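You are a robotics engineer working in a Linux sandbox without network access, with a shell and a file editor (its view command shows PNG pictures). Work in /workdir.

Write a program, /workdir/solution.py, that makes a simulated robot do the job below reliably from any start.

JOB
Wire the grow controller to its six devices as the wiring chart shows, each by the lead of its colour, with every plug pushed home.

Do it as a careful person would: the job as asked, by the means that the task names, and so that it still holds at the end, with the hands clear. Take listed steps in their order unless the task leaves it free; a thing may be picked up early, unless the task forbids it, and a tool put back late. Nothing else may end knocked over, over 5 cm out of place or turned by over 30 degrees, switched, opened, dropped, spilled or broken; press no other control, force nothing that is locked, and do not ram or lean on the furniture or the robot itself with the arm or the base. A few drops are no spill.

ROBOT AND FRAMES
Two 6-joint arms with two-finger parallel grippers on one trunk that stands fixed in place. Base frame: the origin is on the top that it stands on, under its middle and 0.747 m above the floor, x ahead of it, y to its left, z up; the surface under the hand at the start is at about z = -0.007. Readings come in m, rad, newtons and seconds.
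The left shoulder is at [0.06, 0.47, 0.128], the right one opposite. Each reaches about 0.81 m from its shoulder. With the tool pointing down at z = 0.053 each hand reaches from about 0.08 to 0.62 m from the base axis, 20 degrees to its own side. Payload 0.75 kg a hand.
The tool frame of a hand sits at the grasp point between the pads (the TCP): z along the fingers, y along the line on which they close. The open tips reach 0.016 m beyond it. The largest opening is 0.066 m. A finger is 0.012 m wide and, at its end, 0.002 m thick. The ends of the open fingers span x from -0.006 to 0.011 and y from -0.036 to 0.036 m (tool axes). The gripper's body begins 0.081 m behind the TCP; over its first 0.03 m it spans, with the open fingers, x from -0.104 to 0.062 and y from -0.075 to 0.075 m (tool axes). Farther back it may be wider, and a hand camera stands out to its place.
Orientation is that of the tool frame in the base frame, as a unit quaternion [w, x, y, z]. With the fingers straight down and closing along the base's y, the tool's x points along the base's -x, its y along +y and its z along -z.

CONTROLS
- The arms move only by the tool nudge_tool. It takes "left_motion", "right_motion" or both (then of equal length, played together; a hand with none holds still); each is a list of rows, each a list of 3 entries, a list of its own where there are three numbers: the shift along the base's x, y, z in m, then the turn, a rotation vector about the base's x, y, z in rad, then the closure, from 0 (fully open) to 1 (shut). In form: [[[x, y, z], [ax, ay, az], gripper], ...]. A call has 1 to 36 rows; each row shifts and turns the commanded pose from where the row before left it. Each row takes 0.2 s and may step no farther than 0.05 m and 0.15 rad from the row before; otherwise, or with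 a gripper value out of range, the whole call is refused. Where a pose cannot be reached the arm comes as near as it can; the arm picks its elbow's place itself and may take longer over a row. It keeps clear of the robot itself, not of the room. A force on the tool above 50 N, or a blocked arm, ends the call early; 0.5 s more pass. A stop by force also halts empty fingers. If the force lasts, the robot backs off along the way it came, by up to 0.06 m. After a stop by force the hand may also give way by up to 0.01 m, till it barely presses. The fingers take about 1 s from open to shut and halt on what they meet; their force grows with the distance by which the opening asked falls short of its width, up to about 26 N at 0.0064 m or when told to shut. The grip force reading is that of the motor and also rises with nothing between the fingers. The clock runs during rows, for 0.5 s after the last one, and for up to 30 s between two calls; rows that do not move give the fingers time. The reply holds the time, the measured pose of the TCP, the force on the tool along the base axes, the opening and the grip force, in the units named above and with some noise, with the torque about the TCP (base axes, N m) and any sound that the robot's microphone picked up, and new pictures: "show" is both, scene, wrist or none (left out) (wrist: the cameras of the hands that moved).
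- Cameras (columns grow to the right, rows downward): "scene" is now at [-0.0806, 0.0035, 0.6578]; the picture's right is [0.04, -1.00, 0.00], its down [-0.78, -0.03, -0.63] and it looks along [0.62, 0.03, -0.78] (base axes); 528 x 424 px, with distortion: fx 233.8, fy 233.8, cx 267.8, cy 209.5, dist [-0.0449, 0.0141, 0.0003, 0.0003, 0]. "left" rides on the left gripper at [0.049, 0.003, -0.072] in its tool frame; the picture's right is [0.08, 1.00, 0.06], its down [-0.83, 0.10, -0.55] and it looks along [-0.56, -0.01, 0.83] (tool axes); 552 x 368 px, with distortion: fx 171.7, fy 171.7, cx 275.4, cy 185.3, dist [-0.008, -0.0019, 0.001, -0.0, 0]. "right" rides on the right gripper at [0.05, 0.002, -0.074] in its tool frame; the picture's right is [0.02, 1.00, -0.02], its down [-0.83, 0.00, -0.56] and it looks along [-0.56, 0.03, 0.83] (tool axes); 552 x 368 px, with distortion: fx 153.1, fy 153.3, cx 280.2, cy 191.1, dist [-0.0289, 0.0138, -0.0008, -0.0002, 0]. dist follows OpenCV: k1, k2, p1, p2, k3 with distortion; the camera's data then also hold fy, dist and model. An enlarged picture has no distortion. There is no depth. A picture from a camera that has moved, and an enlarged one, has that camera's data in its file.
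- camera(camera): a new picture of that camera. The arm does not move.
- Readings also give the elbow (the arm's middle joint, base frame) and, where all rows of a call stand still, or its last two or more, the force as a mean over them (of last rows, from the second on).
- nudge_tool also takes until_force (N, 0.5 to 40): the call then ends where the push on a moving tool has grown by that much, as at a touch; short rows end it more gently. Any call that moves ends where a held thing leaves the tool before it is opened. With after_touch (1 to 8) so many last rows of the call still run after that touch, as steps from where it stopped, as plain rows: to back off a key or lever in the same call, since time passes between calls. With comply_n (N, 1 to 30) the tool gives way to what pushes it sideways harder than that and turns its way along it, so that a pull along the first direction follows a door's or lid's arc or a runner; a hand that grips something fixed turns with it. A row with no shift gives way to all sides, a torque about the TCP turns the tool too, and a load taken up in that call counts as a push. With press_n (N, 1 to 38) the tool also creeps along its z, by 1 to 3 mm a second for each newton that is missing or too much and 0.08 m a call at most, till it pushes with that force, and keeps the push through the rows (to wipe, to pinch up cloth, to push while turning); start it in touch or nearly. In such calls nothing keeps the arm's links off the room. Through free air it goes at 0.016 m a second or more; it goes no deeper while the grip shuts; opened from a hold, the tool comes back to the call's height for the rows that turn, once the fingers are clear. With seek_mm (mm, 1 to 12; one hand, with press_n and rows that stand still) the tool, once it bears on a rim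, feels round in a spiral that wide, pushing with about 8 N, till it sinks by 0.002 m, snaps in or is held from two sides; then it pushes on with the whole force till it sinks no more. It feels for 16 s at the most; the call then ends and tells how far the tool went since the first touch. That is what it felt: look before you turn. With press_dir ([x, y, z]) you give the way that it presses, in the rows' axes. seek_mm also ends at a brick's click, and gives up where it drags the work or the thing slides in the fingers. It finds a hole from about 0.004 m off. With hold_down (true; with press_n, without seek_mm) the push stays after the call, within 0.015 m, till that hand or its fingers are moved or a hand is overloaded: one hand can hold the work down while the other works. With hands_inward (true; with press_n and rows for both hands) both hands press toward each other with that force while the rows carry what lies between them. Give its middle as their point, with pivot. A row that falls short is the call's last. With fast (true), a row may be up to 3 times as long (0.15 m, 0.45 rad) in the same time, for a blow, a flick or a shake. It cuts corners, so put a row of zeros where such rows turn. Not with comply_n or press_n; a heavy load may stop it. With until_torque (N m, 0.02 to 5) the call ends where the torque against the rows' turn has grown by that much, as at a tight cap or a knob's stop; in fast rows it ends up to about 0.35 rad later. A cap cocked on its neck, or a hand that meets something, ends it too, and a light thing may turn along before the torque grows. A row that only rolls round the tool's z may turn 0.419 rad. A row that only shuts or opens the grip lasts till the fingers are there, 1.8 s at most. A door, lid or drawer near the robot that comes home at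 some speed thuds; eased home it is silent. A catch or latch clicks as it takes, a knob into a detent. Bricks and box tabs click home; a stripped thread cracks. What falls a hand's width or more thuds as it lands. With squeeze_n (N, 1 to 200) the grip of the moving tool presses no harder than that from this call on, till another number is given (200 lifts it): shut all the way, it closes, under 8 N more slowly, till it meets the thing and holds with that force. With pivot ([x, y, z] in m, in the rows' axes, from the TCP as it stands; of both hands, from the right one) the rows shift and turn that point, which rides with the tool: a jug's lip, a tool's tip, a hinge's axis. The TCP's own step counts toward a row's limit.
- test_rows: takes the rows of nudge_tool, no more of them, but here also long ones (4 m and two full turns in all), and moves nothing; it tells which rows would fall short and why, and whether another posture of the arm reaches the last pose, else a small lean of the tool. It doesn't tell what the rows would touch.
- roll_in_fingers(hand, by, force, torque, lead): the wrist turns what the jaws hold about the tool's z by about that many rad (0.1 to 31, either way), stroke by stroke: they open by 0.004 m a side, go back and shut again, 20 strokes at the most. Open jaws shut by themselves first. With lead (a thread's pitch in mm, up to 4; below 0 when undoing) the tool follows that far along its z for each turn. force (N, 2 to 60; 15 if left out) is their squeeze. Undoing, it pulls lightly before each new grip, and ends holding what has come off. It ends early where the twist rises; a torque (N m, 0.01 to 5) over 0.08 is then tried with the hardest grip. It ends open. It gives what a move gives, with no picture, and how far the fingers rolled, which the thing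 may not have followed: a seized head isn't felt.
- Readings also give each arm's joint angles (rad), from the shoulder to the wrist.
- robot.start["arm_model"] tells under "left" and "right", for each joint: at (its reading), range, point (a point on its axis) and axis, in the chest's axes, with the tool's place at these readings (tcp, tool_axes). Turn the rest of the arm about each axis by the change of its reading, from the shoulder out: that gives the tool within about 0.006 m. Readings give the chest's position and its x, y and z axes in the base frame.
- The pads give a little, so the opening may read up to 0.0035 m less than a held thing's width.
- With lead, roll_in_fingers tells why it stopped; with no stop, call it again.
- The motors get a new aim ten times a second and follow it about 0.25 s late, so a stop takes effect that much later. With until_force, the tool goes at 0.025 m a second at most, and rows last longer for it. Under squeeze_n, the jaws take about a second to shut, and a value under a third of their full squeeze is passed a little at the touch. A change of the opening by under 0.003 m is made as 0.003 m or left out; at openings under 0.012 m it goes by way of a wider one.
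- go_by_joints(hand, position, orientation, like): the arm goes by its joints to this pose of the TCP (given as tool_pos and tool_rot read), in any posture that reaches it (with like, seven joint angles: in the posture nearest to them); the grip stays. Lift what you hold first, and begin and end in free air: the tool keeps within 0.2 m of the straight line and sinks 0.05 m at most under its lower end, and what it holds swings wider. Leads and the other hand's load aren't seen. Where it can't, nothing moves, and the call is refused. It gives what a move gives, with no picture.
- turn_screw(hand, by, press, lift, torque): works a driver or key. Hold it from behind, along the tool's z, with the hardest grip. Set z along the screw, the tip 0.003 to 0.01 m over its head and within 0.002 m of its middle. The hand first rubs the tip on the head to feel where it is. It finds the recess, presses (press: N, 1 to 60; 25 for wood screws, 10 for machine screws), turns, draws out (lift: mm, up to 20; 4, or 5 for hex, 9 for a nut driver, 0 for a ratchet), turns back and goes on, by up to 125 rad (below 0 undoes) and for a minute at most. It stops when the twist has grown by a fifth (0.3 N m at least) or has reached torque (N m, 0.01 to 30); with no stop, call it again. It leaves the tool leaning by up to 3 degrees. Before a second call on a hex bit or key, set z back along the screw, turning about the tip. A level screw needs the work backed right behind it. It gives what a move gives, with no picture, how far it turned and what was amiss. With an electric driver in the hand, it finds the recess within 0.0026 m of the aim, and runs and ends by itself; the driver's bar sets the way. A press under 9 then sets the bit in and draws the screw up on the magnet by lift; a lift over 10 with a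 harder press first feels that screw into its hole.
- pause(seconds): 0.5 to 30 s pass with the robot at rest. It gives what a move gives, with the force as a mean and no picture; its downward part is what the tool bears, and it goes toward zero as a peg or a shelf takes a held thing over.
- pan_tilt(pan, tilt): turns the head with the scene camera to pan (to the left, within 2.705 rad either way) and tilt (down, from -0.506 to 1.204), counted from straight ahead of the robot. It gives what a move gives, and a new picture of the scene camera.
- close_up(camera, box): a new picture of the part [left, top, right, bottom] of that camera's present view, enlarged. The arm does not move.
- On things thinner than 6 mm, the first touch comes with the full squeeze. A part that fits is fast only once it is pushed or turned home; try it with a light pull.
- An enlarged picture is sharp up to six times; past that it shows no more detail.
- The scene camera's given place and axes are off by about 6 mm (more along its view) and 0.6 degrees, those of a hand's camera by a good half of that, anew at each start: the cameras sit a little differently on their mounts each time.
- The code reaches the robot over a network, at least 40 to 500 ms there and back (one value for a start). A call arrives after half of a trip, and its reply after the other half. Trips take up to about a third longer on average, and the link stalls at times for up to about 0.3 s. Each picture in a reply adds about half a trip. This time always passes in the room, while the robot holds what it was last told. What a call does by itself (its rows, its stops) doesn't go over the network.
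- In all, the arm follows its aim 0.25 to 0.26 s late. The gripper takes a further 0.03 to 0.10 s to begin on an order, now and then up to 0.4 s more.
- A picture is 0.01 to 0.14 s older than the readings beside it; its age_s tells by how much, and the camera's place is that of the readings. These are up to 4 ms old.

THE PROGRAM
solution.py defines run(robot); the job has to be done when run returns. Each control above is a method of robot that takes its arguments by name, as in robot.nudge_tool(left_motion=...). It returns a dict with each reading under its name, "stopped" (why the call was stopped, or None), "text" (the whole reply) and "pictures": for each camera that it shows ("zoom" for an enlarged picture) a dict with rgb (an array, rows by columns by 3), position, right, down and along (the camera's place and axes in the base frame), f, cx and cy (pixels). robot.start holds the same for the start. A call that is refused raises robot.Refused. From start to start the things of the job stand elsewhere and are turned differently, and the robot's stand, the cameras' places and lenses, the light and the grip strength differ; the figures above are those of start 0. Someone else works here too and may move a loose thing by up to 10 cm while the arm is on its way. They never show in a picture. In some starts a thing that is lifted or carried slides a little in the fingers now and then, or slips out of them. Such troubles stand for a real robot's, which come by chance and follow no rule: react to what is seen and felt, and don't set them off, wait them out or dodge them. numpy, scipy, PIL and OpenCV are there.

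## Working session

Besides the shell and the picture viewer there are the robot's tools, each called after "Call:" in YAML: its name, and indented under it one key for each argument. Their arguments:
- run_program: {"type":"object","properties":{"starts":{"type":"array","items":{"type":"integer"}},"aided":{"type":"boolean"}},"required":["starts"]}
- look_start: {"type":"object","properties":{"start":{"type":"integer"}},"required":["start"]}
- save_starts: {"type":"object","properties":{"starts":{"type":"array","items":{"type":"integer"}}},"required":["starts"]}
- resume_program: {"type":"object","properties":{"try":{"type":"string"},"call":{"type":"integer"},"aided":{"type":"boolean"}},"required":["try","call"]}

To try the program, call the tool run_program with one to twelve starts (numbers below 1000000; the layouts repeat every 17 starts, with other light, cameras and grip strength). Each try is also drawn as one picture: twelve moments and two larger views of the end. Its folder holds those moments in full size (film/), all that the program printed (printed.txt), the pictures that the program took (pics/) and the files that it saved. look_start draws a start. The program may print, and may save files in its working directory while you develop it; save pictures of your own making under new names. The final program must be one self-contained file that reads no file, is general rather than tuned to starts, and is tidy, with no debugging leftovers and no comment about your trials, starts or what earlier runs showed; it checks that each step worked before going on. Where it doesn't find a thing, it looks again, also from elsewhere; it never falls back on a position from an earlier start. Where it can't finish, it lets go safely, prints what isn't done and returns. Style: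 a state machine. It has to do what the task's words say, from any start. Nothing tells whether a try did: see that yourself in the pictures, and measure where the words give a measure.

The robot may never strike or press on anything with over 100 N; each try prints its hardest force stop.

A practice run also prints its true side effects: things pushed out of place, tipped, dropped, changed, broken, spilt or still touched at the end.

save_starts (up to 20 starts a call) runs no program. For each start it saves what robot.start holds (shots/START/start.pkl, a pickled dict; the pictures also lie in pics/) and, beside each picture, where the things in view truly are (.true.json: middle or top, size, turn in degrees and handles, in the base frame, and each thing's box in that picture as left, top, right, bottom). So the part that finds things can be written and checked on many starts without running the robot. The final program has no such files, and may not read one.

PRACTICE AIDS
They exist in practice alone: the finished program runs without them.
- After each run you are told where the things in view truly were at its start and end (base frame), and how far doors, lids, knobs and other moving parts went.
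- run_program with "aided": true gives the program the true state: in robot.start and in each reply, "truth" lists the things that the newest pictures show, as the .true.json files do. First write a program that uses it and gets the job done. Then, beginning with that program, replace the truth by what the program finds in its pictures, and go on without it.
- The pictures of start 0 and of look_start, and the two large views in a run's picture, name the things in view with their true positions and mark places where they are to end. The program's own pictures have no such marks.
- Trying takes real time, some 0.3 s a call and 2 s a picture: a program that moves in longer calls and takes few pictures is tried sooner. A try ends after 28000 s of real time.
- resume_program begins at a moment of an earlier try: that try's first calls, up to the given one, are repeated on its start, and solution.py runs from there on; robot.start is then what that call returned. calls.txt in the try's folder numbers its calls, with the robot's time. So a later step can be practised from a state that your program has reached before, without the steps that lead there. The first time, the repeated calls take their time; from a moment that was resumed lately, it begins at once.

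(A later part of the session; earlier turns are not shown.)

```bash
cd /workdir && cat src/25_chart.py src/30_arm.py src/35_room.py
```

```text
INKS = {"red": (0.75, 0.2, 0.2), "blue": (0.22, 0.35, 0.72), "yellow": (0.92, 0.78, 0.2),
        "green": (0.28, 0.62, 0.3), "black": (0.2, 0.2, 0.2), "white": (0.95, 0.95, 0.95)}


def chart_grid(rack, step):
    upward = np.cos(CHART_LEAN) * UP + np.sin(CHART_LEAN) * rack.inward
    foot = rack.point(-CHART_FOOT[0], 0, CHART_FOOT[1])
    return plane_grid(foot, -upward, -rack.left, (-0.25, -0.01), (-0.23, 0.23), step)


def lines_across(strip, step):
    """The colours of the six lines that cross a strip of the chart, from the left, or None."""
    profile = strip.mean(0)
    paper = ndimage.median_filter(profile, (int(0.03 / step), 1))
    profile = profile / paper
    inked = (profile.min(1) < 0.86) & (np.abs(np.log(paper)).max(1) < 0.25)
    labels, _ = ndimage.label(ndimage.binary_closing(inked, np.ones(int(0.009 / step))))
    runs = [run for (run,) in ndimage.find_objects(labels)
            if 0.005 < (run.stop - run.start) * step < 0.017]
    if len(runs) != 6:
        return None
    columns = [(run.start + run.stop - 1) // 2 for run in runs]
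    distance = np.linalg.norm(profile[columns, None] - list(INKS.values()), axis=2)
    lines, inks = linear_sum_assignment(distance ** 2)
    return [list(INKS)[k] for k in inks] if distance[lines, inks].max() < 0.4 else None


def read_chart(view, rack):
    """For each lead's colour, its socket on the controller and its device's socket, or None."""
    step = 0.5 * MM
    sheet = view.sample(chart_grid(rack, step)) + 1
    middle = sheet[:, sheet.shape[1] // 6:-sheet.shape[1] // 6]
    sheet /= np.percentile(middle, 70, axis=(0, 1))
    labels, _ = ndimage.label((np.ptp(middle, axis=2) > 0.3).sum(1) * step > 0.008)
    if not labels.any():
        return None
    rows = np.flatnonzero(labels == np.argmax(np.bincount(labels)[1:]) + 1)
    orders = []
    for end in (rows, rows[::-1]):
        strips = (sheet[end[k:k + 6]] for k in range(4, len(end) // 5, 2))
        orders.append(next(filter(None, (lines_across(strip, step) for strip in strips)), None))
    if not all(orders):
        return None
    return {colour: (orders[0].index(colour), 6 + orders[1].index(colour)) for colour in INKS}


# ---------------------------------------------------------------- the arms

JOINTS = [0, 1, 3, 4, 5, 6]             # the entries of the readings that are real joints
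FULL_OPENING = 0.066
FINGER_END = np.array([0.004, 0.0, 0.0155])     # the middle of the tips' edges, tool frame
JOINT_FRICTION = np.array([0.003, 0.016, 0.0055, 0.004, 0.005, 0.003])    # rad of command
JOINT_SAG = np.array([0.0, 0.002, -0.01, 0.0, 0.0, 0.0])
JOINT_STIFFNESS = np.array([140.0, 140.0, 330.0, 28.0, 55.0, 10.0])         # N m per rad
MAX_ROWS = 36


class Chain:
    """The kinematics of one arm."""

    def __init__(self, model, chest):
        self.axis = unit(np.array(model["axis"], float)[JOINTS])
        self.point = np.array(model["point"])[JOINTS] + chest
        self.at = np.array(model["at"])[JOINTS]
        self.low, self.high = np.array(model["range"])[JOINTS].T
        self.tcp = np.array(model["tcp"]) + chest
        self.tool_axes = Rotation.from_matrix(np.transpose(model["tool_axes"])).as_matrix()
        self.cross = np.cross(np.eye(3), self.axis[:, None])

    def links(self, joints):
        """The tool's place and axes, and a point on each joint's axis with its direction."""
        angle = (joints - self.at)[:, None, None]
        turns = (np.eye(3) + np.sin(angle) * self.cross
                 + (1 - np.cos(angle)) * self.cross @ self.cross)
        rotation, shift, points, axes = np.eye(3), np.zeros(3), [], []
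        for point, axis, own in zip(self.point, self.axis, turns):
            points.append(rotation @ point + shift)
            axes.append(rotation @ axis)
            rotation = rotation @ own
            shift = points[-1] - rotation @ point
        return (rotation @ self.tcp + shift, rotation @ self.tool_axes,
                np.array(points), np.array(axes))

    def miss(self, joints, place, axes):
        """What is left from these joints to a pose, and how each joint changes the pose."""
        now_place, now_axes, points, directions = self.links(joints)
        jacobian = np.hstack([np.cross(directions, now_place - points), directions]).T
        return np.r_[place - now_place, turn_between(now_axes, axes)], jacobian

    def refine(self, joints, place, axes):
        """Coarsely read joints, brought to agree with the tool's finely read pose."""
        miss, jacobian = self.miss(joints, place, axes)
        weighted = jacobian.T / np.repeat([0.1 * MM, 0.0006], 3) ** 2
        return joints + np.linalg.solve(weighted @ jacobian + np.eye(6) / 0.002 ** 2,
                                        weighted @ miss)

    def solve(self, place, axes, seed):
        """The joints for a pose, or None where it is out of reach."""
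        joints = seed.copy()
        twist = self.links(seed)[1].T @ axes
        joints[5] += (np.arctan2(twist[1, 0] - twist[0, 1], twist[0, 0] + twist[1, 1])
                      * np.sign(self.axis[5] @ self.tool_axes[:, 2]))
        for _ in range(25):
            miss, jacobian = self.miss(joints, place, axes)
            if np.abs(miss).max() < 1e-6:
                joints[5] = wrap(joints[5])
                return joints if self.room(joints) > 0 else None
            step = np.linalg.solve(jacobian.T @ jacobian + 1e-7 * np.eye(6), jacobian.T @ miss)
            joints += step / max(1.0, np.abs(step).max() / 0.4)
        return None

    def room(self, joints):
        return np.minimum(joints - self.low, self.high - joints).min()


def lead_of(joints, senses):
    """How far the command leads joints that turn in these senses, by friction and by sag."""
    lean = np.sin(joints[..., 1:2]) * np.eye(6)[1]
    return senses * (JOINT_FRICTION + 0.005 * lean) + JOINT_SAG - 0.017 * lean


class Arm:
    """One arm with its hand camera. Poses are true ones, as far as calibration knows them.

    error: the joints' offsets, the camera's turn about the fingertips, and shifts of the
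    shoulder and of the tool.
    """

    def __init__(self, robot, side):
        self.robot, self.side = robot, side
        self.sign = 1 if side == "left" else -1
        self.chain = Chain(robot.start["arm_model"][side], robot.start["chest position"])
        self.error = np.zeros(15)
        self.closure = 0.0
        self.heard = Counter()
        self.read(robot.start)
        self.command = self.joints.copy()
        camera = View(robot.start["pictures"][side])
        self.read_mount_place = (camera.place - self.chain.tcp) @ self.chain.tool_axes
        self.mount_place = self.read_mount_place
        self.mount_axes = self.chain.tool_axes.T @ camera.axes

    def read(self, reply):
        joints = np.array(reply[f"{self.side}_joint angles"], float)[JOINTS]
        axes = Rotation.from_quat(np.roll(reply[f"{self.side}_tool_rot"], -1)).as_matrix()
        self.joints = self.chain.refine(joints, reply[f"{self.side}_tool_pos"], axes)
        self.opening = reply[f"{self.side}_grip_width"]
        self.heard.update({sound: str(reply.get("heard")).count(sound) for sound in ("snap", "pop")})

    def pose_at(self, joints, error):
        place, axes = self.chain.links(joints + error[:6])[:2]
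        return place + error[9:12] + axes @ error[12:], axes

    @property
    def pose(self):
        return self.pose_at(self.joints, self.error)

    def joints_for(self, place, axes, seed=None):
        seed = self.chain.at if seed is None else seed
        joints = self.chain.solve(place - self.error[9:12] - axes @ self.error[12:], axes,
                                  seed + self.error[:6])
        return None if joints is None else joints - self.error[:6]

    def within_reach(self, place, axes):
        """The place itself, or else one that it can reach a little nearer and lower."""
        homeward = unit((self.chain.point[0] - place) * [1, 1, 0])
        for back, down in sorted(product(range(13), range(3)), key=lambda step: step[0] + 3 * step[1]):
            nearer = place + 0.01 * (back * homeward - down * UP)
            joints = self.joints_for(nearer, axes)
            if joints is not None and self.chain.room(joints) > 0.03:
                return nearer
        return place

    def camera_pose(self, view, error):
        place, axes = self.pose_at(view.joints, error)
        twist = turn(error[6:9])
        mount_place = FINGER_END + twist @ (self.mount_place - FINGER_END)
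        return place + axes @ mount_place, axes @ twist @ self.mount_axes

    def correct(self, view):
        view.place, view.axes = self.camera_pose(view, self.error)
        return view

    def look(self, point, half_width):
        place, axes = self.pose
        direction = ((point - place) @ axes - self.mount_place) @ self.mount_axes
        view = close_up(self.robot, self.side, direction, half_width)
        axes = view.read_axes @ self.mount_axes.T
        place = view.read_place - axes @ self.read_mount_place
        view.joints = self.joints = self.chain.refine(self.joints, place, axes)
        view.opening = self.opening
        return self.correct(view)

    def send(self, commands, **options):
        """Plays joint commands as rows; tells why the robot stopped, or None."""
        poses = [self.chain.links(joints)[:2] for joints in [self.command, *commands]]
        rows = []
        for a, b in zip(poses, poses[1:]):
            shift, twist = b[0] - a[0], turn_between(a[1], b[1])
            parts = 1 + int(max(np.linalg.norm(shift) / 0.048, np.linalg.norm(twist) / 0.145))
            rows += [[(shift / parts).tolist(), (twist / parts).tolist(), self.closure]] * parts
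        for first in range(0, len(rows), MAX_ROWS):
            motion = {f"{self.side}_motion": rows[first:first + MAX_ROWS]}
            reply = self.robot.nudge_tool(**motion, **options)
            self.read(reply)
            if reply["stopped"]:
                self.command = self.joints.copy()
                return reply["stopped"]
        self.command = commands[-1]
        return None

    def path(self, joints, place, axes, stride):
        """Joints along a straight line to a pose, easing off toward its end."""
        goal = self.joints_for(place, axes)
        if goal is None:
            raise Trouble(f"the {self.side} hand cannot reach there")
        start, start_axes = self.pose_at(joints, self.error)
        length = max(np.linalg.norm(place - start) / stride, np.abs(goal - joints).max() / 0.11,
                     np.linalg.norm(turn_between(start_axes, axes)) / 0.11)
        speeds = np.r_[np.ones(int(length)), 0.65, 0.3, 0.05]
        path = []
        for part in np.cumsum(speeds) / speeds.sum():
            between = joints + part * (goal - joints)
            straight = self.joints_for(start + part * (place - start),
                                       self.pose_at(between, self.error)[1], between)
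            path.append(between if straight is None else straight)
        return path

    def move(self, places, axes, stride=0.035, trust=1.0):
        """Moves straight to a place, or through several, with the joints' play made up for.

        Where the arm comes to rest tells where its command lies. trust is how far to go by
        that: 0 for a move that may end in touch with something.
        """
        *way, goal = np.reshape(places, (-1, 3))
        path = [self.joints]
        for place in [*(self.within_reach(place, axes) for place in way), goal]:
            path += self.path(path[-1], place, axes, stride)
        path = np.array(path[1:])
        rest = lead_of(self.joints, 0)
        sense = np.clip((self.command - self.joints - rest) / (lead_of(self.joints, 1) - rest), -1, 1)
        senses = []
        for step in np.diff(path, axis=0, prepend=[self.joints]):
            sense = np.clip(sense + step / 0.001, -1, 1)
            senses.append(sense)
        stopped = self.send(path + lead_of(path, np.array(senses)))
        if stopped:
            raise Trouble(f"the {self.side} arm was stopped: {stopped}")
        self.command = self.command + trust * (self.joints - path[-1])

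    def move_near(self, places, axes, **options):
        """Moves through places in free air, as near to them as it can."""
        self.move([*places[:-1], self.within_reach(places[-1], axes)], axes, **options)

    def push(self, point, direction, force, axes):
        """Bears on what is held with a force through a point, and turns about that point to axes.

        Sideways the arm is slack. Tells why the robot stopped, or None.
        """
        true_joints = self.joints + self.error[:6]
        jacobian = self.chain.miss(true_joints, *self.chain.links(true_joints)[:2])[1]
        lever, twist = point - self.pose[0], turn_between(self.pose[1], axes)
        swing = np.linalg.solve(jacobian, np.r_[np.cross(lever, twist), twist])
        rates = np.linalg.solve(jacobian, np.r_[direction, 0, 0, 0]) * np.sign(force)
        torques = force * jacobian.T @ np.r_[direction, np.cross(lever, direction)]
        strained = self.joints + swing + torques / JOINT_STIFFNESS
        turning, bearing = (strained + lead_of(self.joints, np.clip(senses, -1, 1))
                            for senses in (swing / 0.002 + 2 * rates, 4 * rates))
        rows = 1 + int(np.abs(turning - self.command).max() / 0.025)
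        return self.send([*np.linspace(self.command, turning, rows + 1)[1:], bearing])

    def open_to(self, opening):
        """Sets the opening for the rows to come."""
        self.closure = float(np.clip(1 - opening / FULL_OPENING, 0, 1))

    def grip(self, opening):
        rows = 2 + int(5 * abs(opening - self.opening) / FULL_OPENING)
        self.open_to(opening)
        if self.send([self.command] * rows):
            self.send([self.command] * rows)


SIDE_ROOM = 0.60                        # the table reaches so far to the left of the rack's middle
CONTROLLER_SIZE = (0.106, 0.037)        # half its width, and its height over the sockets
DEVICE_SIZES = [(0.036, height) for height in (0.028, 0.093, 0.03, 0.06, 0.068, 0.033)]
LINK_RADIUS = 0.04
POLE_RADIUS, FOOT_RADIUS = 0.055, 0.16  # of the head's pole and of an arm's foot
HAND = MM * np.array([                  # fingers, their rail, the camera and the motor's box
    *product((-11, 20), (-20, 20), (-16,)), *product((-25, 30), (-32, 0, 32), (-48,)),
    *product((-20, 24), range(-75, 76, 25), (-75, -100)), *product((65,), (-10, 10), (-74, -95)),
    *product((-104, -60), (-28, 0, 28), (-97,)), *product((-114,), (-28, 0, 28), (-122, -140))])


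def box_distance(points, low, high):
    beyond = np.maximum(low - points, points - high)
    return np.linalg.norm(np.maximum(beyond, 0), axis=-1) + np.minimum(beyond.max(-1), 0)


def clearance(arm, rack, joints):
    """The least gap between the arm, without its fingertips, and what stands round it."""
    place, axes, pivots, _ = arm.chain.links(joints + arm.error[:6])
    links = np.vstack([np.linspace(pivots[2], pivots[4], 5), (place + 3 * pivots[4]) / 4])
    points = rack.local(np.vstack([place + HAND @ axes.T, links]))
    middles = [0.0, *rack.local(rack.sockets[6:])[:, 1]]
    boxes = [box_distance(points, [0, middle - half, -1], [1, middle + half, height])
             for middle, (half, height) in zip(middles, [CONTROLLER_SIZE, *DEVICE_SIZES])]
    on_chart = (points - [CHART_FOOT[0], 0, CHART_FOOT[1]]) @ turn([0, CHART_LEAN, 0])
    chart = box_distance(on_chart, [-0.02, -0.25, -1], [1, 0.25, 0.32])
    pole = np.linalg.norm((points - rack.local(np.zeros(3)))[:, :2], axis=1) - POLE_RADIUS
    gaps = np.min([*boxes, chart, pole, points[:, 2] + SOCKET_HEIGHT, SIDE_ROOM - points[:, 1]], axis=0)
    return min(gaps[:len(HAND)].min(), gaps[len(HAND):].min() - LINK_RADIUS)


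def reachable(arm, rack, place, axes, gap):
    joints = arm.joints_for(place, axes)
    return (joints is not None and arm.chain.room(joints) > 0.08
            and clearance(arm, rack, joints) > gap)


def within_easy_reach(arm, rack, spots):
    """Whether an arm can take a plug that points at the rack from each of many spots."""
    distance = np.linalg.norm((spots - 0.07 * rack.inward - arm.chain.point[0])[:, :2], axis=1)
    return (distance > 0.17) & (distance < 0.56)
```

```bash
cd /workdir && cat src/40_calibration.py src/50_plugs.py src/55_leads.py
```

```text
# ---------------------------------------------------------------- calibration

ARM_DOUBT = np.r_[np.array([1.5, 1.5, 1.5, 3, 3, 3]) * DEG, [0.5 * DEG] * 3, [0.7 * MM] * 6]
HEAD_DOUBT = np.r_[[0.6 * DEG] * 3, 5 * MM, 5 * MM, 10 * MM]
RACK_DOUBT = np.r_[0.05, 0.05, 0.02, 0.1, 0.005, np.tile([0.7 * MM, 0.02, 3 * MM], 6)]


def finger_edges(opening):
    """The outline of both fingertips (tool frame) as edges that have the finger on their right."""
    edges = []
    for side in (1, -1):
        near = FINGER_END + [0.005, side * opening / 2, 0]
        far, outer = near - [0.0098, 0, 0], near + [0, side * 0.002, 0]
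        outline = [(far + 0.022 * np.array([-0.1, 0, -1]), far), (far, near),
                   (outer, outer + 0.018 * np.array([0.28, side * 0.27, -1]))]
        edges += [edge[::side] for edge in outline]
    return np.array(edges)


def hidden_by_hand(arm, view, points, margin):
    """Whether the fingers or the palm, grown by margin, stand between the camera and points."""
    place, axes = arm.pose_at(view.joints, arm.error)
    ahead = (points - place) @ axes - arm.mount_place
    hidden = np.zeros(points.shape[:-1], bool)
    for x in (-0.004, 0.003, 0.009, 0.015):
        part = (x - arm.mount_place[0]) / np.minimum(ahead[..., :1], -1e-6)
        _, y, z = np.moveaxis(arm.mount_place + part * ahead, -1, 0)
        up, out = FINGER_END[2] - z, np.abs(y) - view.opening / 2
        finger = ((up > max(0, (x - 0.009) / 0.28) - margin) & (out > -margin)
                  & (out < 0.002 + 0.3 * up + margin))
        hidden |= (part[..., 0] < 1) & (finger | (up > 0.06))
    return hidden


def locate_camera(arm, views):
    """Corrects the camera's place on the hand so that the fingers' outline fits the views."""
    def contrast(shifts, greys, gap):
        total = 0
        for view, grey in zip(views, greys):
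            place, axes = arm.pose_at(view.joints, arm.error)
            edges = place + finger_edges(view.opening) @ axes.T
            along = unit(np.diff(view.project(edges), axis=1)[:, 0])
            inward = np.tile(along[:, ::-1] * [-1, 1], (10, 1))
            points = np.linspace(edges[:, 0], edges[:, 1], 12)[1:-1].reshape(-1, 3)
            pixels = view.project(points - (shifts * MM @ axes.T)[:, None])
            outside, inside = (
                ndimage.map_coordinates(grey, (pixels + way * inward).T[::-1], order=1,
                                        mode="nearest") for way in (-gap, gap))
            total += np.tanh(outside - inside).mean(0) / len(views)
        return total

    logs = [np.log(view.rgb.max(2) + 15.0) for view in views]
    coarse, fine = [blur(log, 3) for log in logs], [blur(log, 1.2) for log in logs]
    shifts = np.mgrid[-12:13, -9:10, -14:15].reshape(3, -1).T
    start = shifts[contrast(shifts, coarse, 4).argmax()]
    fit = minimize(lambda shift: -contrast(shift[None], fine, 1.5)[0], start, method="Nelder-Mead",
                   options={"initial_simplex": start + 0.7 * np.eye(4, 3), "xatol": 0.02})
    if -fit.fun < 0.2:
        raise Trouble(f"the {arm.side} camera does not show the fingers")
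    arm.mount_place = arm.mount_place + fit.x * MM


class Calibration:
    """Fits the rack and the errors of head and arms to all sightings of the sockets."""

    def __init__(self, head, arms, rack, radii):
        self.eyes, self.rack, self.radii = [head, *arms], rack, radii
        self.doubt = np.r_[HEAD_DOUBT, ARM_DOUBT, ARM_DOUBT, RACK_DOUBT]
        self.first_shape = rack.shape
        self.state = np.zeros(len(self.doubt))
        self.sightings = []

    def add(self, eye, view, holes):
        """holes: for some sockets, a point on the ray along which the view shows it."""
        if holes:
            rays = unit((np.array(list(holes.values())) - view.place) @ view.axes)
            self.sightings.append((eye, view, list(holes), rays))

    def sight(self, eye, view, reach, sockets=range(12)):
        """Adds the sockets that a view shows near their expected places; tells how many."""
        holes = {}
        for number in sockets:
            socket = self.rack.sockets[number]
            facing = unit(socket - view.place) @ self.rack.inward
            pixels = self.radii[number] * view.f * facing / np.linalg.norm(socket - view.place)
            if (view.margin(socket) < 8 or pixels < 1.5 or facing < 0.35
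                    or isinstance(eye, Arm) and hidden_by_hand(eye, view, socket, 4 * MM)):
                continue
            hole = find_hole(view, self.rack, socket, self.radii[number], reach)
            if hole is not None:
                holes[number] = hole
        self.add(eye, view, holes)
        return len(holes)

    def unpack(self, state):
        *errors, shape = np.split(state * self.doubt, [6, 21, 36])
        return dict(zip(self.eyes, errors)), Rack(self.first_shape + shape)

    def misses(self, state):
        """By how much each sighting's ray misses its socket, in units of the usual scatter."""
        errors, rack = self.unpack(state)
        misses = []
        for eye, view, sockets, rays in self.sightings:
            place, axes = eye.camera_pose(view, errors[eye])
            local = (rack.sockets[sockets] - place) @ axes
            scatter = np.hypot(0.2 * MM, 0.25 * local[:, 2:] / view.f)
            misses.append(np.cross(local, rays) / scatter)
        return np.vstack(misses)

    def solve(self):
        def residuals(state):
            misses = self.misses(state)
            tamed = misses / (1 + (misses ** 2).sum(1, keepdims=True) / 9) ** 0.25
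            return np.r_[tamed.ravel(), state]

        self.state = least_squares(residuals, self.state, method="lm", ftol=1e-4).x
        errors, self.rack = self.unpack(self.state)
        for eye, error in errors.items():
            eye.error = error
        return np.median(np.linalg.norm(self.misses(self.state), axis=1))


# ---------------------------------------------------------------- plugs and leads in pictures

BODY_RADIUS, BODY_HALF = 0.007, 0.013
RELIEF_END = 0.023                      # behind the body's middle
PIN_LENGTHS = (0.014, 0.009)            # thin, thick
CABLE_RADIUS, CABLE_LENGTH = 0.0023, 0.33
CABLE_STEP = 0.005
LYING_DOUBT = np.array([3 * MM, 3 * MM, 0.01 * MM, 0.2, 0.001])
HELD_DOUBT = np.array([1.5 * MM, 0.3 * MM, 0.5 * MM, 0.015, 0.04])
SLIPPED_DOUBT = np.array([5 * MM, 0.7 * MM, 3 * MM, 0.05, 0.2])
SEATED_DOUBT = np.array([3 * MM, 0.3 * MM, 0.1 * MM, 0.01, 0.01])
HUES = {"red": (1.1, 0.0), "blue": (-0.35, 0.68), "yellow": (0.27, -1.0), "green": (-0.45, -0.4)}

# Points of a plug's outline: how far along it, how far from its axis, the angle round the
# axis from the line of sight, and the end of the body that they belong to.
OUTLINE = np.array(
    [(along, 0.985 * BODY_RADIUS, side, 0) for side in (-np.pi / 2, np.pi / 2)
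     for along in np.linspace(-0.85, 0.85, 9) * BODY_HALF]
    + [(-RELIEF_END + ahead, 0.00286 + 0.128 * ahead, side, 0) for side in (-np.pi / 2, np.pi / 2)
       for ahead in np.linspace(0.0005, 0.0065, 5)]
    + [(0.955 * BODY_HALF, 0.97 * BODY_RADIUS, angle, 1) for angle in np.linspace(-1.2, 1.2, 12)]
    + [(-0.955 * BODY_HALF, 0.97 * BODY_RADIUS, side * angle, -1) for side in (-1, 1)
       for angle in np.linspace(0.7, 1.3, 4)])


@dataclass
class Plug:
    """The middle of a plug's body and the direction of its pin; or arrays of guesses at them."""

    colour: str
    scale: float
    middle: np.ndarray
    axis: np.ndarray
    score: float = 0.0

    @property
    def heading(self):
        return np.arctan2(self.axis[1], self.axis[0])

    def along(self, distance):
        return self.middle + distance * self.scale * self.axis

    def overlaps(self, middles):
        """Whether other plugs cannot have their middles there."""
        along = np.clip((middles - self.middle) @ self.axis, -BODY_HALF, BODY_HALF)
        return np.linalg.norm(middles - self.middle - along[..., None] * self.axis, axis=-1) < 0.011

    def outline(self, eye, grow):
        """Its outline as seen from eye, grown by a margin."""
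        middle, axis = self.middle.reshape(-1, 1, 3), self.axis.reshape(-1, 1, 3)
        along, radius, angle, end = OUTLINE.T[..., None]
        ahead = ((eye - middle) * axis).sum(-1, keepdims=True)
        toward = unit(eye - middle - ahead * axis)
        spoke = (np.sin(angle) * np.cross(axis, toward)
                 - np.sign(end * ahead) * np.cos(angle) * toward)
        return middle + (self.scale * along + grow * end) * axis + (self.scale * radius + grow) * spoke


def ramp(value, low, high):
    return np.clip((value - low) / (high - low), 0, 1)


def paint_maps(view, table):
    """For each lead's colour, how surely each pixel has it. table: points of bare table, mostly."""
    logs = np.log(blur(view.rgb, 0.8) + 8)
    tones = np.dstack([logs[..., ::2] - logs[..., 1:2], logs.mean(2)])
    tones -= np.median(view.sample(table[None], tones)[0], axis=0)
    hue, light = tones[..., :2], tones[..., 2]
    maps = {}
    for colour, pure in HUES.items():
        share = hue @ pure / np.dot(pure, pure)
        aside = np.abs(hue @ [pure[1], -pure[0]]) / np.dot(pure, pure)
        maps[colour] = ramp(share - aside, 0.15, 0.55)
    pixel = view.pixel_at(table.mean(0))
    coarse = cv2.resize(light, None, fx=pixel / 0.003, fy=pixel / 0.003, interpolation=cv2.INTER_AREA)
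    light = light - cv2.resize(ndimage.median_filter(coarse, 17), light.shape[::-1])
    neutral = ramp(np.linalg.norm(hue - 0.1, axis=2), 0.35, 0.2)
    maps["white"] = neutral * ramp(light, -0.3, 0.0) * ramp(hue.sum(2) + light, 0.1, 0.4)
    maps["black"] = neutral * ramp(light, 0.0, -0.2) * ramp(2 * hue.sum(2) - light, 0.2, 0.65)
    return {colour: image.astype(np.float32) for colour, image in maps.items()}


def bridged(maps, colour, pixel):
    """A colour's map, filled in where a cable of another colour runs across it."""
    others = np.max([paint for name, paint in maps.items() if name != colour], axis=0)
    closed = cv2.morphologyEx(maps[colour], cv2.MORPH_CLOSE, disc(4 * MM / pixel))
    return np.maximum(maps[colour], np.minimum(closed, cv2.dilate(others, disc(1 + 0.5 * MM / pixel))))


def fit_plug(view, paint, plug, doubt):
    """The plug moved to where its outline fits the view.

    doubt: how far it may be off along its axis, sideways and upward, and in yaw and pitch.
    """
    side = unit(np.cross(UP, plug.axis))
    frame = np.array([plug.axis, side, np.cross(plug.axis, side)])
    pixel = view.pixel_at(plug.middle)
    layers = np.dstack([paint, np.log(view.rgb + 8.0)])
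    draws = np.random.default_rng(0).normal(size=(500, 5))
    mean, spread = np.zeros(5), np.eye(5)
    for gap in np.geomspace(1.2 * MM, max(0.15 * MM, pixel), 9):
        steps = mean + draws @ spread.T
        moves = steps * doubt
        guesses = replace(plug, middle=plug.middle + moves[:, :3] @ frame,
                          axis=unit(plug.axis + moves[:, 3:] @ frame[1:]))
        image = blur(layers, 0.7 * gap / pixel)
        rise = np.subtract(*(view.sample(guesses.outline(view.place, grow), image) for grow in (-gap, gap)))
        scores = (rise[..., 0] + np.tanh(3 * np.linalg.norm(rise[..., 1:], axis=2))).mean(1) / 2
        best = np.argsort(0.004 * (steps ** 2).sum(1) - scores)[:40]
        spread = np.linalg.cholesky(2 * np.cov(steps[best].T) + 1e-6 * np.eye(5))
        mean = steps[best].mean(0)
    return replace(plug, middle=guesses.middle[best].mean(0), axis=unit(guesses.axis[best].mean(0)),
                   score=scores[best[0]])


class Sight:
    """What some views show of the leads. spots: the places where a lying plug's middle may be."""

    def __init__(self, views, spots, scale):
        margins = np.array([view.margin(spots) for view in views])
        self.spots, self.scale, self.parts = spots[margins.max(0) > 0], scale, []
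        self.table = spots[0, 2] - BODY_RADIUS * scale
        for view, margin in zip(views, margins):
            own = spots[(margin > 0) & (margin == margins.max(0))]
            if len(own):
                self.parts.append((view, paint_maps(view, own[::1 + len(own) // 5000]), own))

    def paint(self, points, colour):
        """How surely a lead shows at the points."""
        return np.max([view.values(points, maps[colour]) for view, maps, _ in self.parts], axis=0)

    def plugs(self, colour):
        """The plugs of a colour that lie on the table, the likeliest first."""
        axes = level(np.arange(0, 360, 12) * DEG)
        found = []
        for view, maps, spots in self.parts:
            pixel = view.pixel_at(spots.mean(0))
            paint = bridged(maps, colour, pixel)
            thick = view.values(spots, blur(paint, 2.5 * MM / pixel))
            spots = spots[np.argsort(-thick)[:np.clip(np.sum(thick > 0.7), 1, 1000)]]
            guesses = Plug(colour, self.scale, np.repeat(spots, len(axes), 0),
                           np.tile(axes, (len(spots), 1)))
            inside, outside = (view.sample(guesses.outline(view.place, grow), paint)
                               for grow in (-2 * MM, 2 * MM))
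            scores = (inside * (1 - outside)).mean(1)
            for _ in range(4):
                best = scores.argmax()
                if scores[best] < 0.5:
                    break
                plug = Plug(colour, self.scale, guesses.middle[best], guesses.axis[best])
                fitted = fit_plug(view, paint, plug, LYING_DOUBT)
                found.append(replace(fitted, score=(fitted.score + scores[best]) / 2))
                scores[plug.overlaps(guesses.middle)] = 0
        plugs = []
        for plug in sorted(found, key=lambda plug: -plug.score):
            if not any(better.overlaps(plug.middle) for better in plugs):
                plugs.append(plug)
        return plugs

    def find_again(self, expected):
        """The plug that lies about as expected, or None."""
        near = (plug for plug in self.plugs(expected.colour) if plug.axis @ expected.axis > 0.85
                and np.linalg.norm(plug.middle - expected.middle) < 0.01)
        return next(near, None)

    def stand_out(self, seated):
        """How far a plug stands out from where it is when seated, or None if it is not there."""
        if self.paint(np.linspace(seated.along(0.005), seated.along(-0.03), 20), seated.colour).mean() < 0.5:
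            return None
        view, maps, _ = max(self.parts, key=lambda part: part[0].margin(seated.middle))
        plug = fit_plug(view, maps[seated.colour], seated, SEATED_DOUBT)
        return (seated.middle - plug.middle) @ seated.axis if plug.score > 0.45 else None

    def cable_shift(self, lead, point):
        """How far a lead's cable lies to the side of a point of its course, or None if it is gone."""
        piece = lead.course[np.linalg.norm(lead.course - point, axis=1) < 0.016]
        shifts = np.outer(np.linspace(-0.006, 0.006, 49), unit(np.cross(UP, piece[-1] - piece[0])))
        paint = ndimage.gaussian_filter1d(self.paint(piece + shifts[:, None], lead.colour).mean(1), 5)
        return shifts[paint.argmax()] if paint.max() > 0.4 else None

    def at_height(self, points, height):
        """Where the lines of sight through points pass a height over the table."""
        eye = self.parts[0][0].place
        part = (self.table + height - eye[2]) / (points[..., 2] - eye[2])
        return eye + (points - eye) * part[..., None]

    def follow(self, plug):
        """Follows a plug's cable step by step: its likeliest courses (x, y, heading), and costs."""
        bends = np.linspace(-0.45, 0.45, 9)
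        start = self.at_height(plug.along(-RELIEF_END), CABLE_RADIUS)
        courses, costs = np.array([[[*start[:2], plug.heading + np.pi]]]), np.zeros(1)
        while True:
            last = courses[:, -1:]
            headings = last[..., 2] + bends
            points = last * [1, 1, 0] + start * UP + CABLE_STEP * level(headings)
            across = level(headings + np.pi / 2) * CABLE_RADIUS / 2
            paint = self.paint(np.array([points - across, points + across]), plug.colour).mean(0)
            totals = (costs[:, None] + 1 - paint + 2 * bends ** 2).ravel()
            ends = np.dstack([points[..., :2], headings]).reshape(-1, 3)
            order = np.argsort(totals)
            cells = np.round(ends[order] / [0.003, 0.003, 0.25]) @ [1e6, 1e3, 1]
            kept = order[np.sort(np.unique(cells, return_index=True)[1])[:300]]
            courses = np.hstack([courses[kept // len(bends)], ends[kept, None]])
            costs = totals[kept]
            yield courses, costs

    def trace(self, plug, others):
        """The plug at the far end of a plug's cable, and the cable's course (x, y, heading).

        It is one of others, or else a hidden one with a score of zero.
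        """
        steps = round(CABLE_LENGTH / CABLE_STEP)
        stages = list(islice(self.follow(plug), round(1.25 * steps)))
        courses, costs = stages[steps]
        x, y, heading = courses[0, -1]
        middle = [x, y, self.table + BODY_RADIUS * self.scale] + RELIEF_END * level(heading)
        options = [(costs[0], Plug(plug.colour, self.scale, middle, level(heading)), courses[0])]
        for other in others:
            goal = self.at_height(other.along(-RELIEF_END), CABLE_RADIUS)
            for courses, costs in stages[round(0.85 * steps):]:
                misses = (np.linalg.norm(courses[:, -1, :2] - goal[:2], axis=1) / 0.002
                          + 8 * wrap(courses[:, -1, 2] - other.heading) ** 2)
                totals = costs + np.minimum(misses, 21) - 30 * other.score
                options.append((totals.min(), other, courses[totals.argmin()]))
        return min(options, key=lambda option: option[0])[1:]


@dataclass
class Lead:
    """A lead as it lies. Its plugs go to its sockets in this order, the left one first."""

    colour: str
    sockets: list
    plugs: list
    seated: list
    course: np.ndarray

    @property
    def loose_ends(self):
        return [end for end in (0, 1) if not self.seated[end]]

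    def course_from(self, end):
        return self.course[::-1] if end else self.course


def seated_plug(rack, colour, socket):
    middle = rack.sockets[socket] - BODY_HALF * rack.scale * rack.inward
    return Plug(colour, rack.scale, middle, rack.inward, 1.0)


def cable_heights(plugs, table, count):
    """How high a cable runs over the table, as it droops from plug to plug."""
    first, last = (plug.middle[2] - table - CABLE_RADIUS for plug in plugs)
    way = np.linspace(0, CABLE_LENGTH, count)
    droops = [rise * np.cos(np.pi / 2 * ramp(gone, 0, 0.8 * np.sqrt(rise))) ** 1.5
              for rise, gone in ((first, way), (last, way[::-1]))]
    taut = min(first, last) * ramp(np.linalg.norm(plugs[0].middle - plugs[1].middle), 0.2, 0.33)
    return CABLE_RADIUS + np.maximum(np.max(droops, axis=0), taut)


def foreseen_course(plugs, table):
    """The course that a cable will take between two plugs."""
    part = np.linspace(0, 1, 70)[:, None]
    first, last = (plug.along(-RELIEF_END) for plug in plugs)
    chord = first + part ** 3 * (10 - 15 * part + 6 * part ** 2) * (last - first)
    belly = -3 * part * (1 - part) * ((1 - part) * plugs[0].axis + part * plugs[1].axis)
    curves = chord + np.linspace(0, 0.25, 60)[:, None, None] * belly
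    lengths = np.linalg.norm(np.diff(curves, axis=1), axis=2).sum(1)
    curve = curves[np.abs(lengths - 0.97 * CABLE_LENGTH).argmin()]
    return np.c_[curve[:, :2], table + cable_heights(plugs, table, len(curve))]


def find_lead(sight, rack, colour, sockets, seated):
    """The lead of a colour, its plugs matched to its sockets so that it opens without a loop."""
    sockets = sorted(sockets, key=lambda socket: -rack.sockets[socket] @ rack.left)
    fixed = [socket in seated for socket in sockets]
    plugs = [seated_plug(rack, colour, socket) for socket in sockets if socket in seated]
    if not all(fixed):
        plugs += [plug for plug in sight.plugs(colour) if not any(
            home.overlaps(sight.at_height(plug.middle, SOCKET_HEIGHT)) for home in plugs)]
    if not plugs:
        return None
    other, course = sight.trace(plugs[0], plugs[1:])
    plugs = [plugs[0], other]
    first, last = (wrap(plug.heading - rack.heading) for plug in plugs)
    from_left = fixed[0] if any(fixed) else course[-1, 2] - course[0, 2] + first - last > 0
    flat = course * [1, 1, 0] + (sight.table + CABLE_RADIUS) * UP
    course = sight.at_height(flat, cable_heights(plugs, sight.table, len(course)))
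    order = slice(None, None, 1 if from_left else -1)
    return Lead(colour, sockets, plugs[order], fixed, course[order])
```

```bash
cd /workdir && cat src/60_plan.py
```

```text
# ---------------------------------------------------------------- planning

WORK_TILT = 20 * DEG
DETOUR = 2.0                            # the cost of laying a plug down and taking it anew
BURIED = 3.0                            # so cramped a plug is worth moving beforehand

# Ways to set the hand over a lead (turn, tilt, roll, in degrees) with their costs, the best first.
HAND_STYLES = [(0, 20, 0, 0.0), (0, 30, 0, 0.2), (0, 15, 0, 0.3)] + [
    (flip, 0, roll, 0.4 + flip / 180 + abs(roll) / 40)
    for flip in (0, 180) for roll in (0, 12, -12, 24, -24)]


@dataclass
class Grasp:
    """A pose of the tool with its tips on the table, round the point hold at one end of a lead.

    draw: for a hold on the cable, the shift that pulls the plug clear; None for one on the plug.
    direct: whether the plug can go into its socket as it is then held.
    """

    arm: Arm
    lead: Lead
    end: int
    hold: np.ndarray
    place: np.ndarray
    axes: np.ndarray
    opening: float
    draw: np.ndarray
    cost: float
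    direct: bool = False

    @property
    def plug(self):
        return self.lead.plugs[self.end]

    @property
    def socket(self):
        return self.lead.sockets[self.end]

    def following(self, plug):
        """The same grasp for the plug as seen from close by."""
        swing = turn(UP * (plug.heading - self.plug.heading))
        plugs = [plug if end == self.end else other for end, other in enumerate(self.lead.plugs)]
        return replace(self, lead=replace(self.lead, plugs=plugs), axes=swing @ self.axes,
                       place=plug.middle + swing @ (self.place - self.plug.middle))


class Planner:
    """Works out the next move from how the leads lie. Obstacles are rows of (x, y, radius)."""

    def __init__(self, arms, rack, sight, leads, failed_holds):
        self.arms, self.rack, self.sight, self.table = arms, rack, sight, sight.table
        self.leads, self.failed_holds = leads, failed_holds

    def cable_discs(self, course):
        """Where a cable hangs in the air its place is less sure, so it counts as wider."""
        return np.c_[course[:, :2], CABLE_RADIUS + 0.2 * (course[:, 2] - self.table)]

    def plug_discs(self, plug):
        radius = 4.5 * MM if plug.middle[2] < self.table + 0.02 else 0.012
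        return np.array([[*plug.along(along)[:2], radius] for along in np.linspace(-0.018, 0.018, 9)])

    def other_leads(self, lead):
        discs = [[(0, 0, POLE_RADIUS)]]
        for other in self.leads:
            if other.colour != lead.colour:
                discs += [self.cable_discs(other.course), *map(self.plug_discs, other.plugs)]
        return np.vstack(discs)

    def obstacles(self, lead, end, clear):
        """All but one plug of a lead and the points clear of its cable, counted from that end."""
        return np.vstack([self.other_leads(lead), self.plug_discs(lead.plugs[1 - end]),
                          self.cable_discs(np.delete(lead.course_from(end), clear, axis=0))])

    def when_wired(self, lead):
        """What a lead will cover once both of its plugs are home."""
        plugs = [seated_plug(self.rack, lead.colour, socket) for socket in lead.sockets]
        cable = self.cable_discs(foreseen_course(plugs, self.table)) + [0, 0, 5 * MM]
        return np.vstack([cable, *map(self.plug_discs, plugs)])

    def finger_room(self, discs, point, heading, radius):
        """How far left and right of a hold the fingers best come down, and how cramped they are."""
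        along, aside = turn(-UP * heading)[:2, :2] @ (discs[:, :2] - point[:2]).T
        beyond = np.maximum(np.abs(along) - 6 * MM, 0)
        gaps = np.arange(1, 6) * MM
        reaches, total = [], 0.0
        for side in (1, -1):
            outer = radius + gaps[:, None] + 2 * MM
            room = np.hypot(beyond, side * aside - np.clip(side * aside, 0, outer)) - discs[:, 2]
            corner = self.rack.local(point + outer * level(heading + side * np.pi / 2))[:, 0]
            room = np.minimum(room.min(1), -corner - BOARD_LIP - 4 * MM)
            costs = (np.minimum(room - 3 * MM, 0) / (3 * MM)) ** 2 + (gaps / gaps[-1] - 1) ** 2
            reaches.append(radius + gaps[costs.argmin()])
            total += costs.min()
        return reaches, total

    def holds(self, lead, end):
        """Where an end may be taken: by the plug's body, or by the cable to pull the plug clear."""
        plug, course = lead.plugs[end], lead.course_from(end)
        if plug.score:
            discs = self.obstacles(lead, end, slice(0, 5))
            for along in (-0.001, -0.006, 0.004):
                yield plug.along(along), plug.heading, discs, None, abs(along) / 0.015
        others = self.other_leads(lead)
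        for step in range(1, len(course) // 2, 2):
            back = unit((course[step + 1] - course[step - 1]) * [1, 1, 0])
            draw = back * min(RELIEF_END + step * CABLE_STEP, 0.1)
            track = np.linspace(course[step], course[step] + draw, 20)
            ploughs = (cdist(track[:, :2], others[:, :2]) - others[:, 2]).min() < 4 * MM
            discs = self.obstacles(lead, end, slice(max(step - 4, 0), step + 5))
            yield (course[step], np.arctan2(-back[1], -back[0]), discs, draw,
                   DETOUR + 1 + step / 12 + 4 * ploughs)

    def serves(self, arm, socket):
        """Whether an arm reaches a socket with ease, or else better than the other one."""
        def elbow(some_arm):
            joints = some_arm.joints_for(self.rack.sockets[socket] + 0.011 * UP,
                                         hand_axes(self.rack.heading, WORK_TILT))
            return -np.inf if joints is None else joints[2]

        return elbow(arm) >= min(0.8, max(map(elbow, self.arms)))

    def is_direct(self, grasp):
        there = grasp.following(seated_plug(self.rack, grasp.lead.colour, grasp.socket))
        return (there.axes[:, 2] @ self.rack.inward > 0.2 and self.serves(grasp.arm, grasp.socket)
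                and reachable(grasp.arm, self.rack, there.place, there.axes, MM))

    def best_grasp(self, lead, end):
        """The cheapest way to take an end of a lead, or None."""
        best = None
        for hold, heading, discs, draw, cost in self.holds(lead, end):
            radius = BODY_RADIUS * self.rack.scale if draw is None else CABLE_RADIUS + 2 * MM
            (left, right), cramped = self.finger_room(discs, hold, heading, radius)
            cost += cramped + sum(2 * np.exp(-np.linalg.norm(hold - failed) / 0.012)
                                  for failed in self.failed_holds)
            between = hold + level(heading + np.pi / 2) * (left - right) / 2
            for arm, (flip, tilt, roll, style_cost) in product(self.arms, HAND_STYLES):
                if best and cost + style_cost >= best.cost:
                    continue
                axes = hand_axes(heading + flip * DEG, tilt * DEG, roll * DEG)
                corner = np.abs(axes[2, :2]) @ [0.005, (left + right) / 2 + 0.002]
                depth = (hold[2] - corner - self.table) / -axes[2, 2]
                place = between + axes @ (depth * UP - FINGER_END)
                places = [place] if draw is None else [place, place + draw]
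                if corner > radius - (1.5 if draw is None else 2.5) * MM or not all(
                        reachable(arm, self.rack, spot, axes, 0.005) for spot in places):
                    continue
                grasp = Grasp(arm, lead, end, hold, place, axes, left + right, draw, cost + style_cost)
                if draw is None:
                    grasp.direct = self.is_direct(grasp)
                    grasp.cost += 0 if grasp.direct else DETOUR
                if best is None or grasp.cost < best.cost:
                    best = grasp
        return best

    def grasp_in_socket(self, lead, socket, stand_out):
        """The grasp for a plug that is in its socket but not home."""
        end, axes = lead.sockets.index(socket), hand_axes(self.rack.heading, WORK_TILT)
        arm, plug = next(arm for arm in self.arms if self.serves(arm, socket)), lead.plugs[end]
        place = plug.along(-0.003) + axes @ (0.8 * BODY_RADIUS * UP - FINGER_END)
        grasp = Grasp(arm, lead, end, plug.middle, place, axes, 2 * BODY_RADIUS + 0.01, None, 0.0, True)
        return grasp.following(replace(plug, middle=plug.middle - stand_out * plug.axis))

    def covered(self, lead):
        """How cramped each loose end of the other leads will be once a lead is wired."""
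        discs = self.when_wired(lead)
        return {(other.colour, end): self.finger_room(discs, other.plugs[end].middle,
                                                      other.plugs[end].heading, BODY_RADIUS)[1]
                for other in self.leads if other is not lead for end in other.loose_ends}

    def lies_under(self, lead, other):
        fine = ndimage.zoom(lead.course, (4, 1), order=1)
        crossing = fine[cdist(fine, other.course).min(1) < 5 * MM]
        hidden = self.sight.paint(crossing, other.colour) - self.sight.paint(crossing, lead.colour)
        return hidden.max(initial=0) > 0.5

    def order(self, leads, setbacks):
        """The order of wiring that buries the fewest loose plugs and drags the fewest leads."""
        covered = {lead.colour: self.covered(lead) for lead in leads}
        under = {(a.colour, b.colour): self.lies_under(a, b) for a, b in permutations(leads, 2)}

        def harm(order):
            total = 0.0
            for rank, lead in enumerate(order):
                total += rank * (20 * any(lead.seated) - 8 * (setbacks[lead.colour] // 3) ** 2)
                total += sum(0.8 * under[before.colour, lead.colour] for before in order[:rank])
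                for end in lead.loose_ends:
                    worst = max((covered[before.colour][lead.colour, end] for before in order[:rank]),
                                default=0)
                    total += ramp(worst, 0, BURIED)
                total += 0.05 * (len(order) - rank) * sum(
                    covered[lead.colour][later.colour, end] > BURIED
                    for later in order[rank + 1:] for end in later.loose_ends)
            return total

        return min(permutations(leads), key=harm)

    def crossing(self, lead, end, places):
        """By how much a plug at these places is on the wrong side of its partner."""
        apart = (places - lead.plugs[1 - end].middle) @ self.rack.left * (1 - 2 * end)
        return np.maximum(0.05 - apart, 0)

    def dragging(self, lead, end, places):
        """How far a plug at these places drags its partner."""
        return np.maximum(np.linalg.norm(places - lead.plugs[1 - end].middle, axis=-1) - 0.22, 0)

    def next_grasp(self, order, may_clear):
        """The next grasp, and whether its plug only has to get out of the first lead's way."""
        lead = order[0]
        covered = self.covered(lead)
        grasps = [self.best_grasp(other, end) for other in order[1:] for end in other.loose_ends
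                  if may_clear and covered[other.colour, end] > BURIED]
        grasps = [grasp for grasp in grasps if grasp and grasp.draw is None and grasp.cost < 6]
        if grasps:
            return min(grasps, key=lambda grasp: grasp.cost), True

        def cost(grasp):
            socket = self.rack.sockets[grasp.socket]
            return (grasp.cost + 150 * self.crossing(lead, grasp.end, socket)
                    + 20 * self.dragging(lead, grasp.end, socket))

        grasps = [self.best_grasp(lead, end) for end in lead.loose_ends]
        return min(filter(None, grasps), key=cost, default=None), False

    def resting_places(self, grasp, order):
        """Where a plug may be laid pointing at the rack, the best first: clear now and later."""
        lead, end, rack = grasp.lead, grasp.end, self.rack
        origin = np.r_[rack.centre[:2], self.table + BODY_RADIUS * rack.scale]
        spots = plane_grid(origin, -rack.inward, rack.left, (0.06, 0.26), (-0.44, 0.44), 0.006)
        spots = spots.reshape(-1, 3)
        earlier = order[:[other.colour for other in order].index(lead.colour)]
        feet = [(*arm.chain.point[0, :2], FOOT_RADIUS) for arm in self.arms]
        discs = np.vstack([self.obstacles(lead, end, slice(0, 50)), feet, *map(self.when_wired, earlier)])
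        room = np.min([(cdist((spots + along * rack.inward)[:, :2], discs[:, :2]) - discs[:, 2]).min(1)
                       + spare for along, spare in ((0.012, 0.003), (0, 0), (-0.014, 0.003), (-0.03, 0.012))], axis=0)
        costs = ((np.minimum(room - 0.028, 0) / 0.01) ** 2
                 + 4 * np.linalg.norm(spots - grasp.plug.middle, axis=1)
                 + 3 * np.linalg.norm(spots - rack.sockets[grasp.socket], axis=1)
                 + 60 * self.crossing(lead, end, spots)
                 + (100 if any(lead.seated) else 20) * self.dragging(lead, end, spots))
        in_reach = np.any([within_easy_reach(arm, rack, spots) for arm in self.arms
                           if self.serves(arm, grasp.socket)], axis=0)
        costs += ~in_reach * (0.5 if earlier else 6.0)
        return spots[np.argsort(costs)]
```

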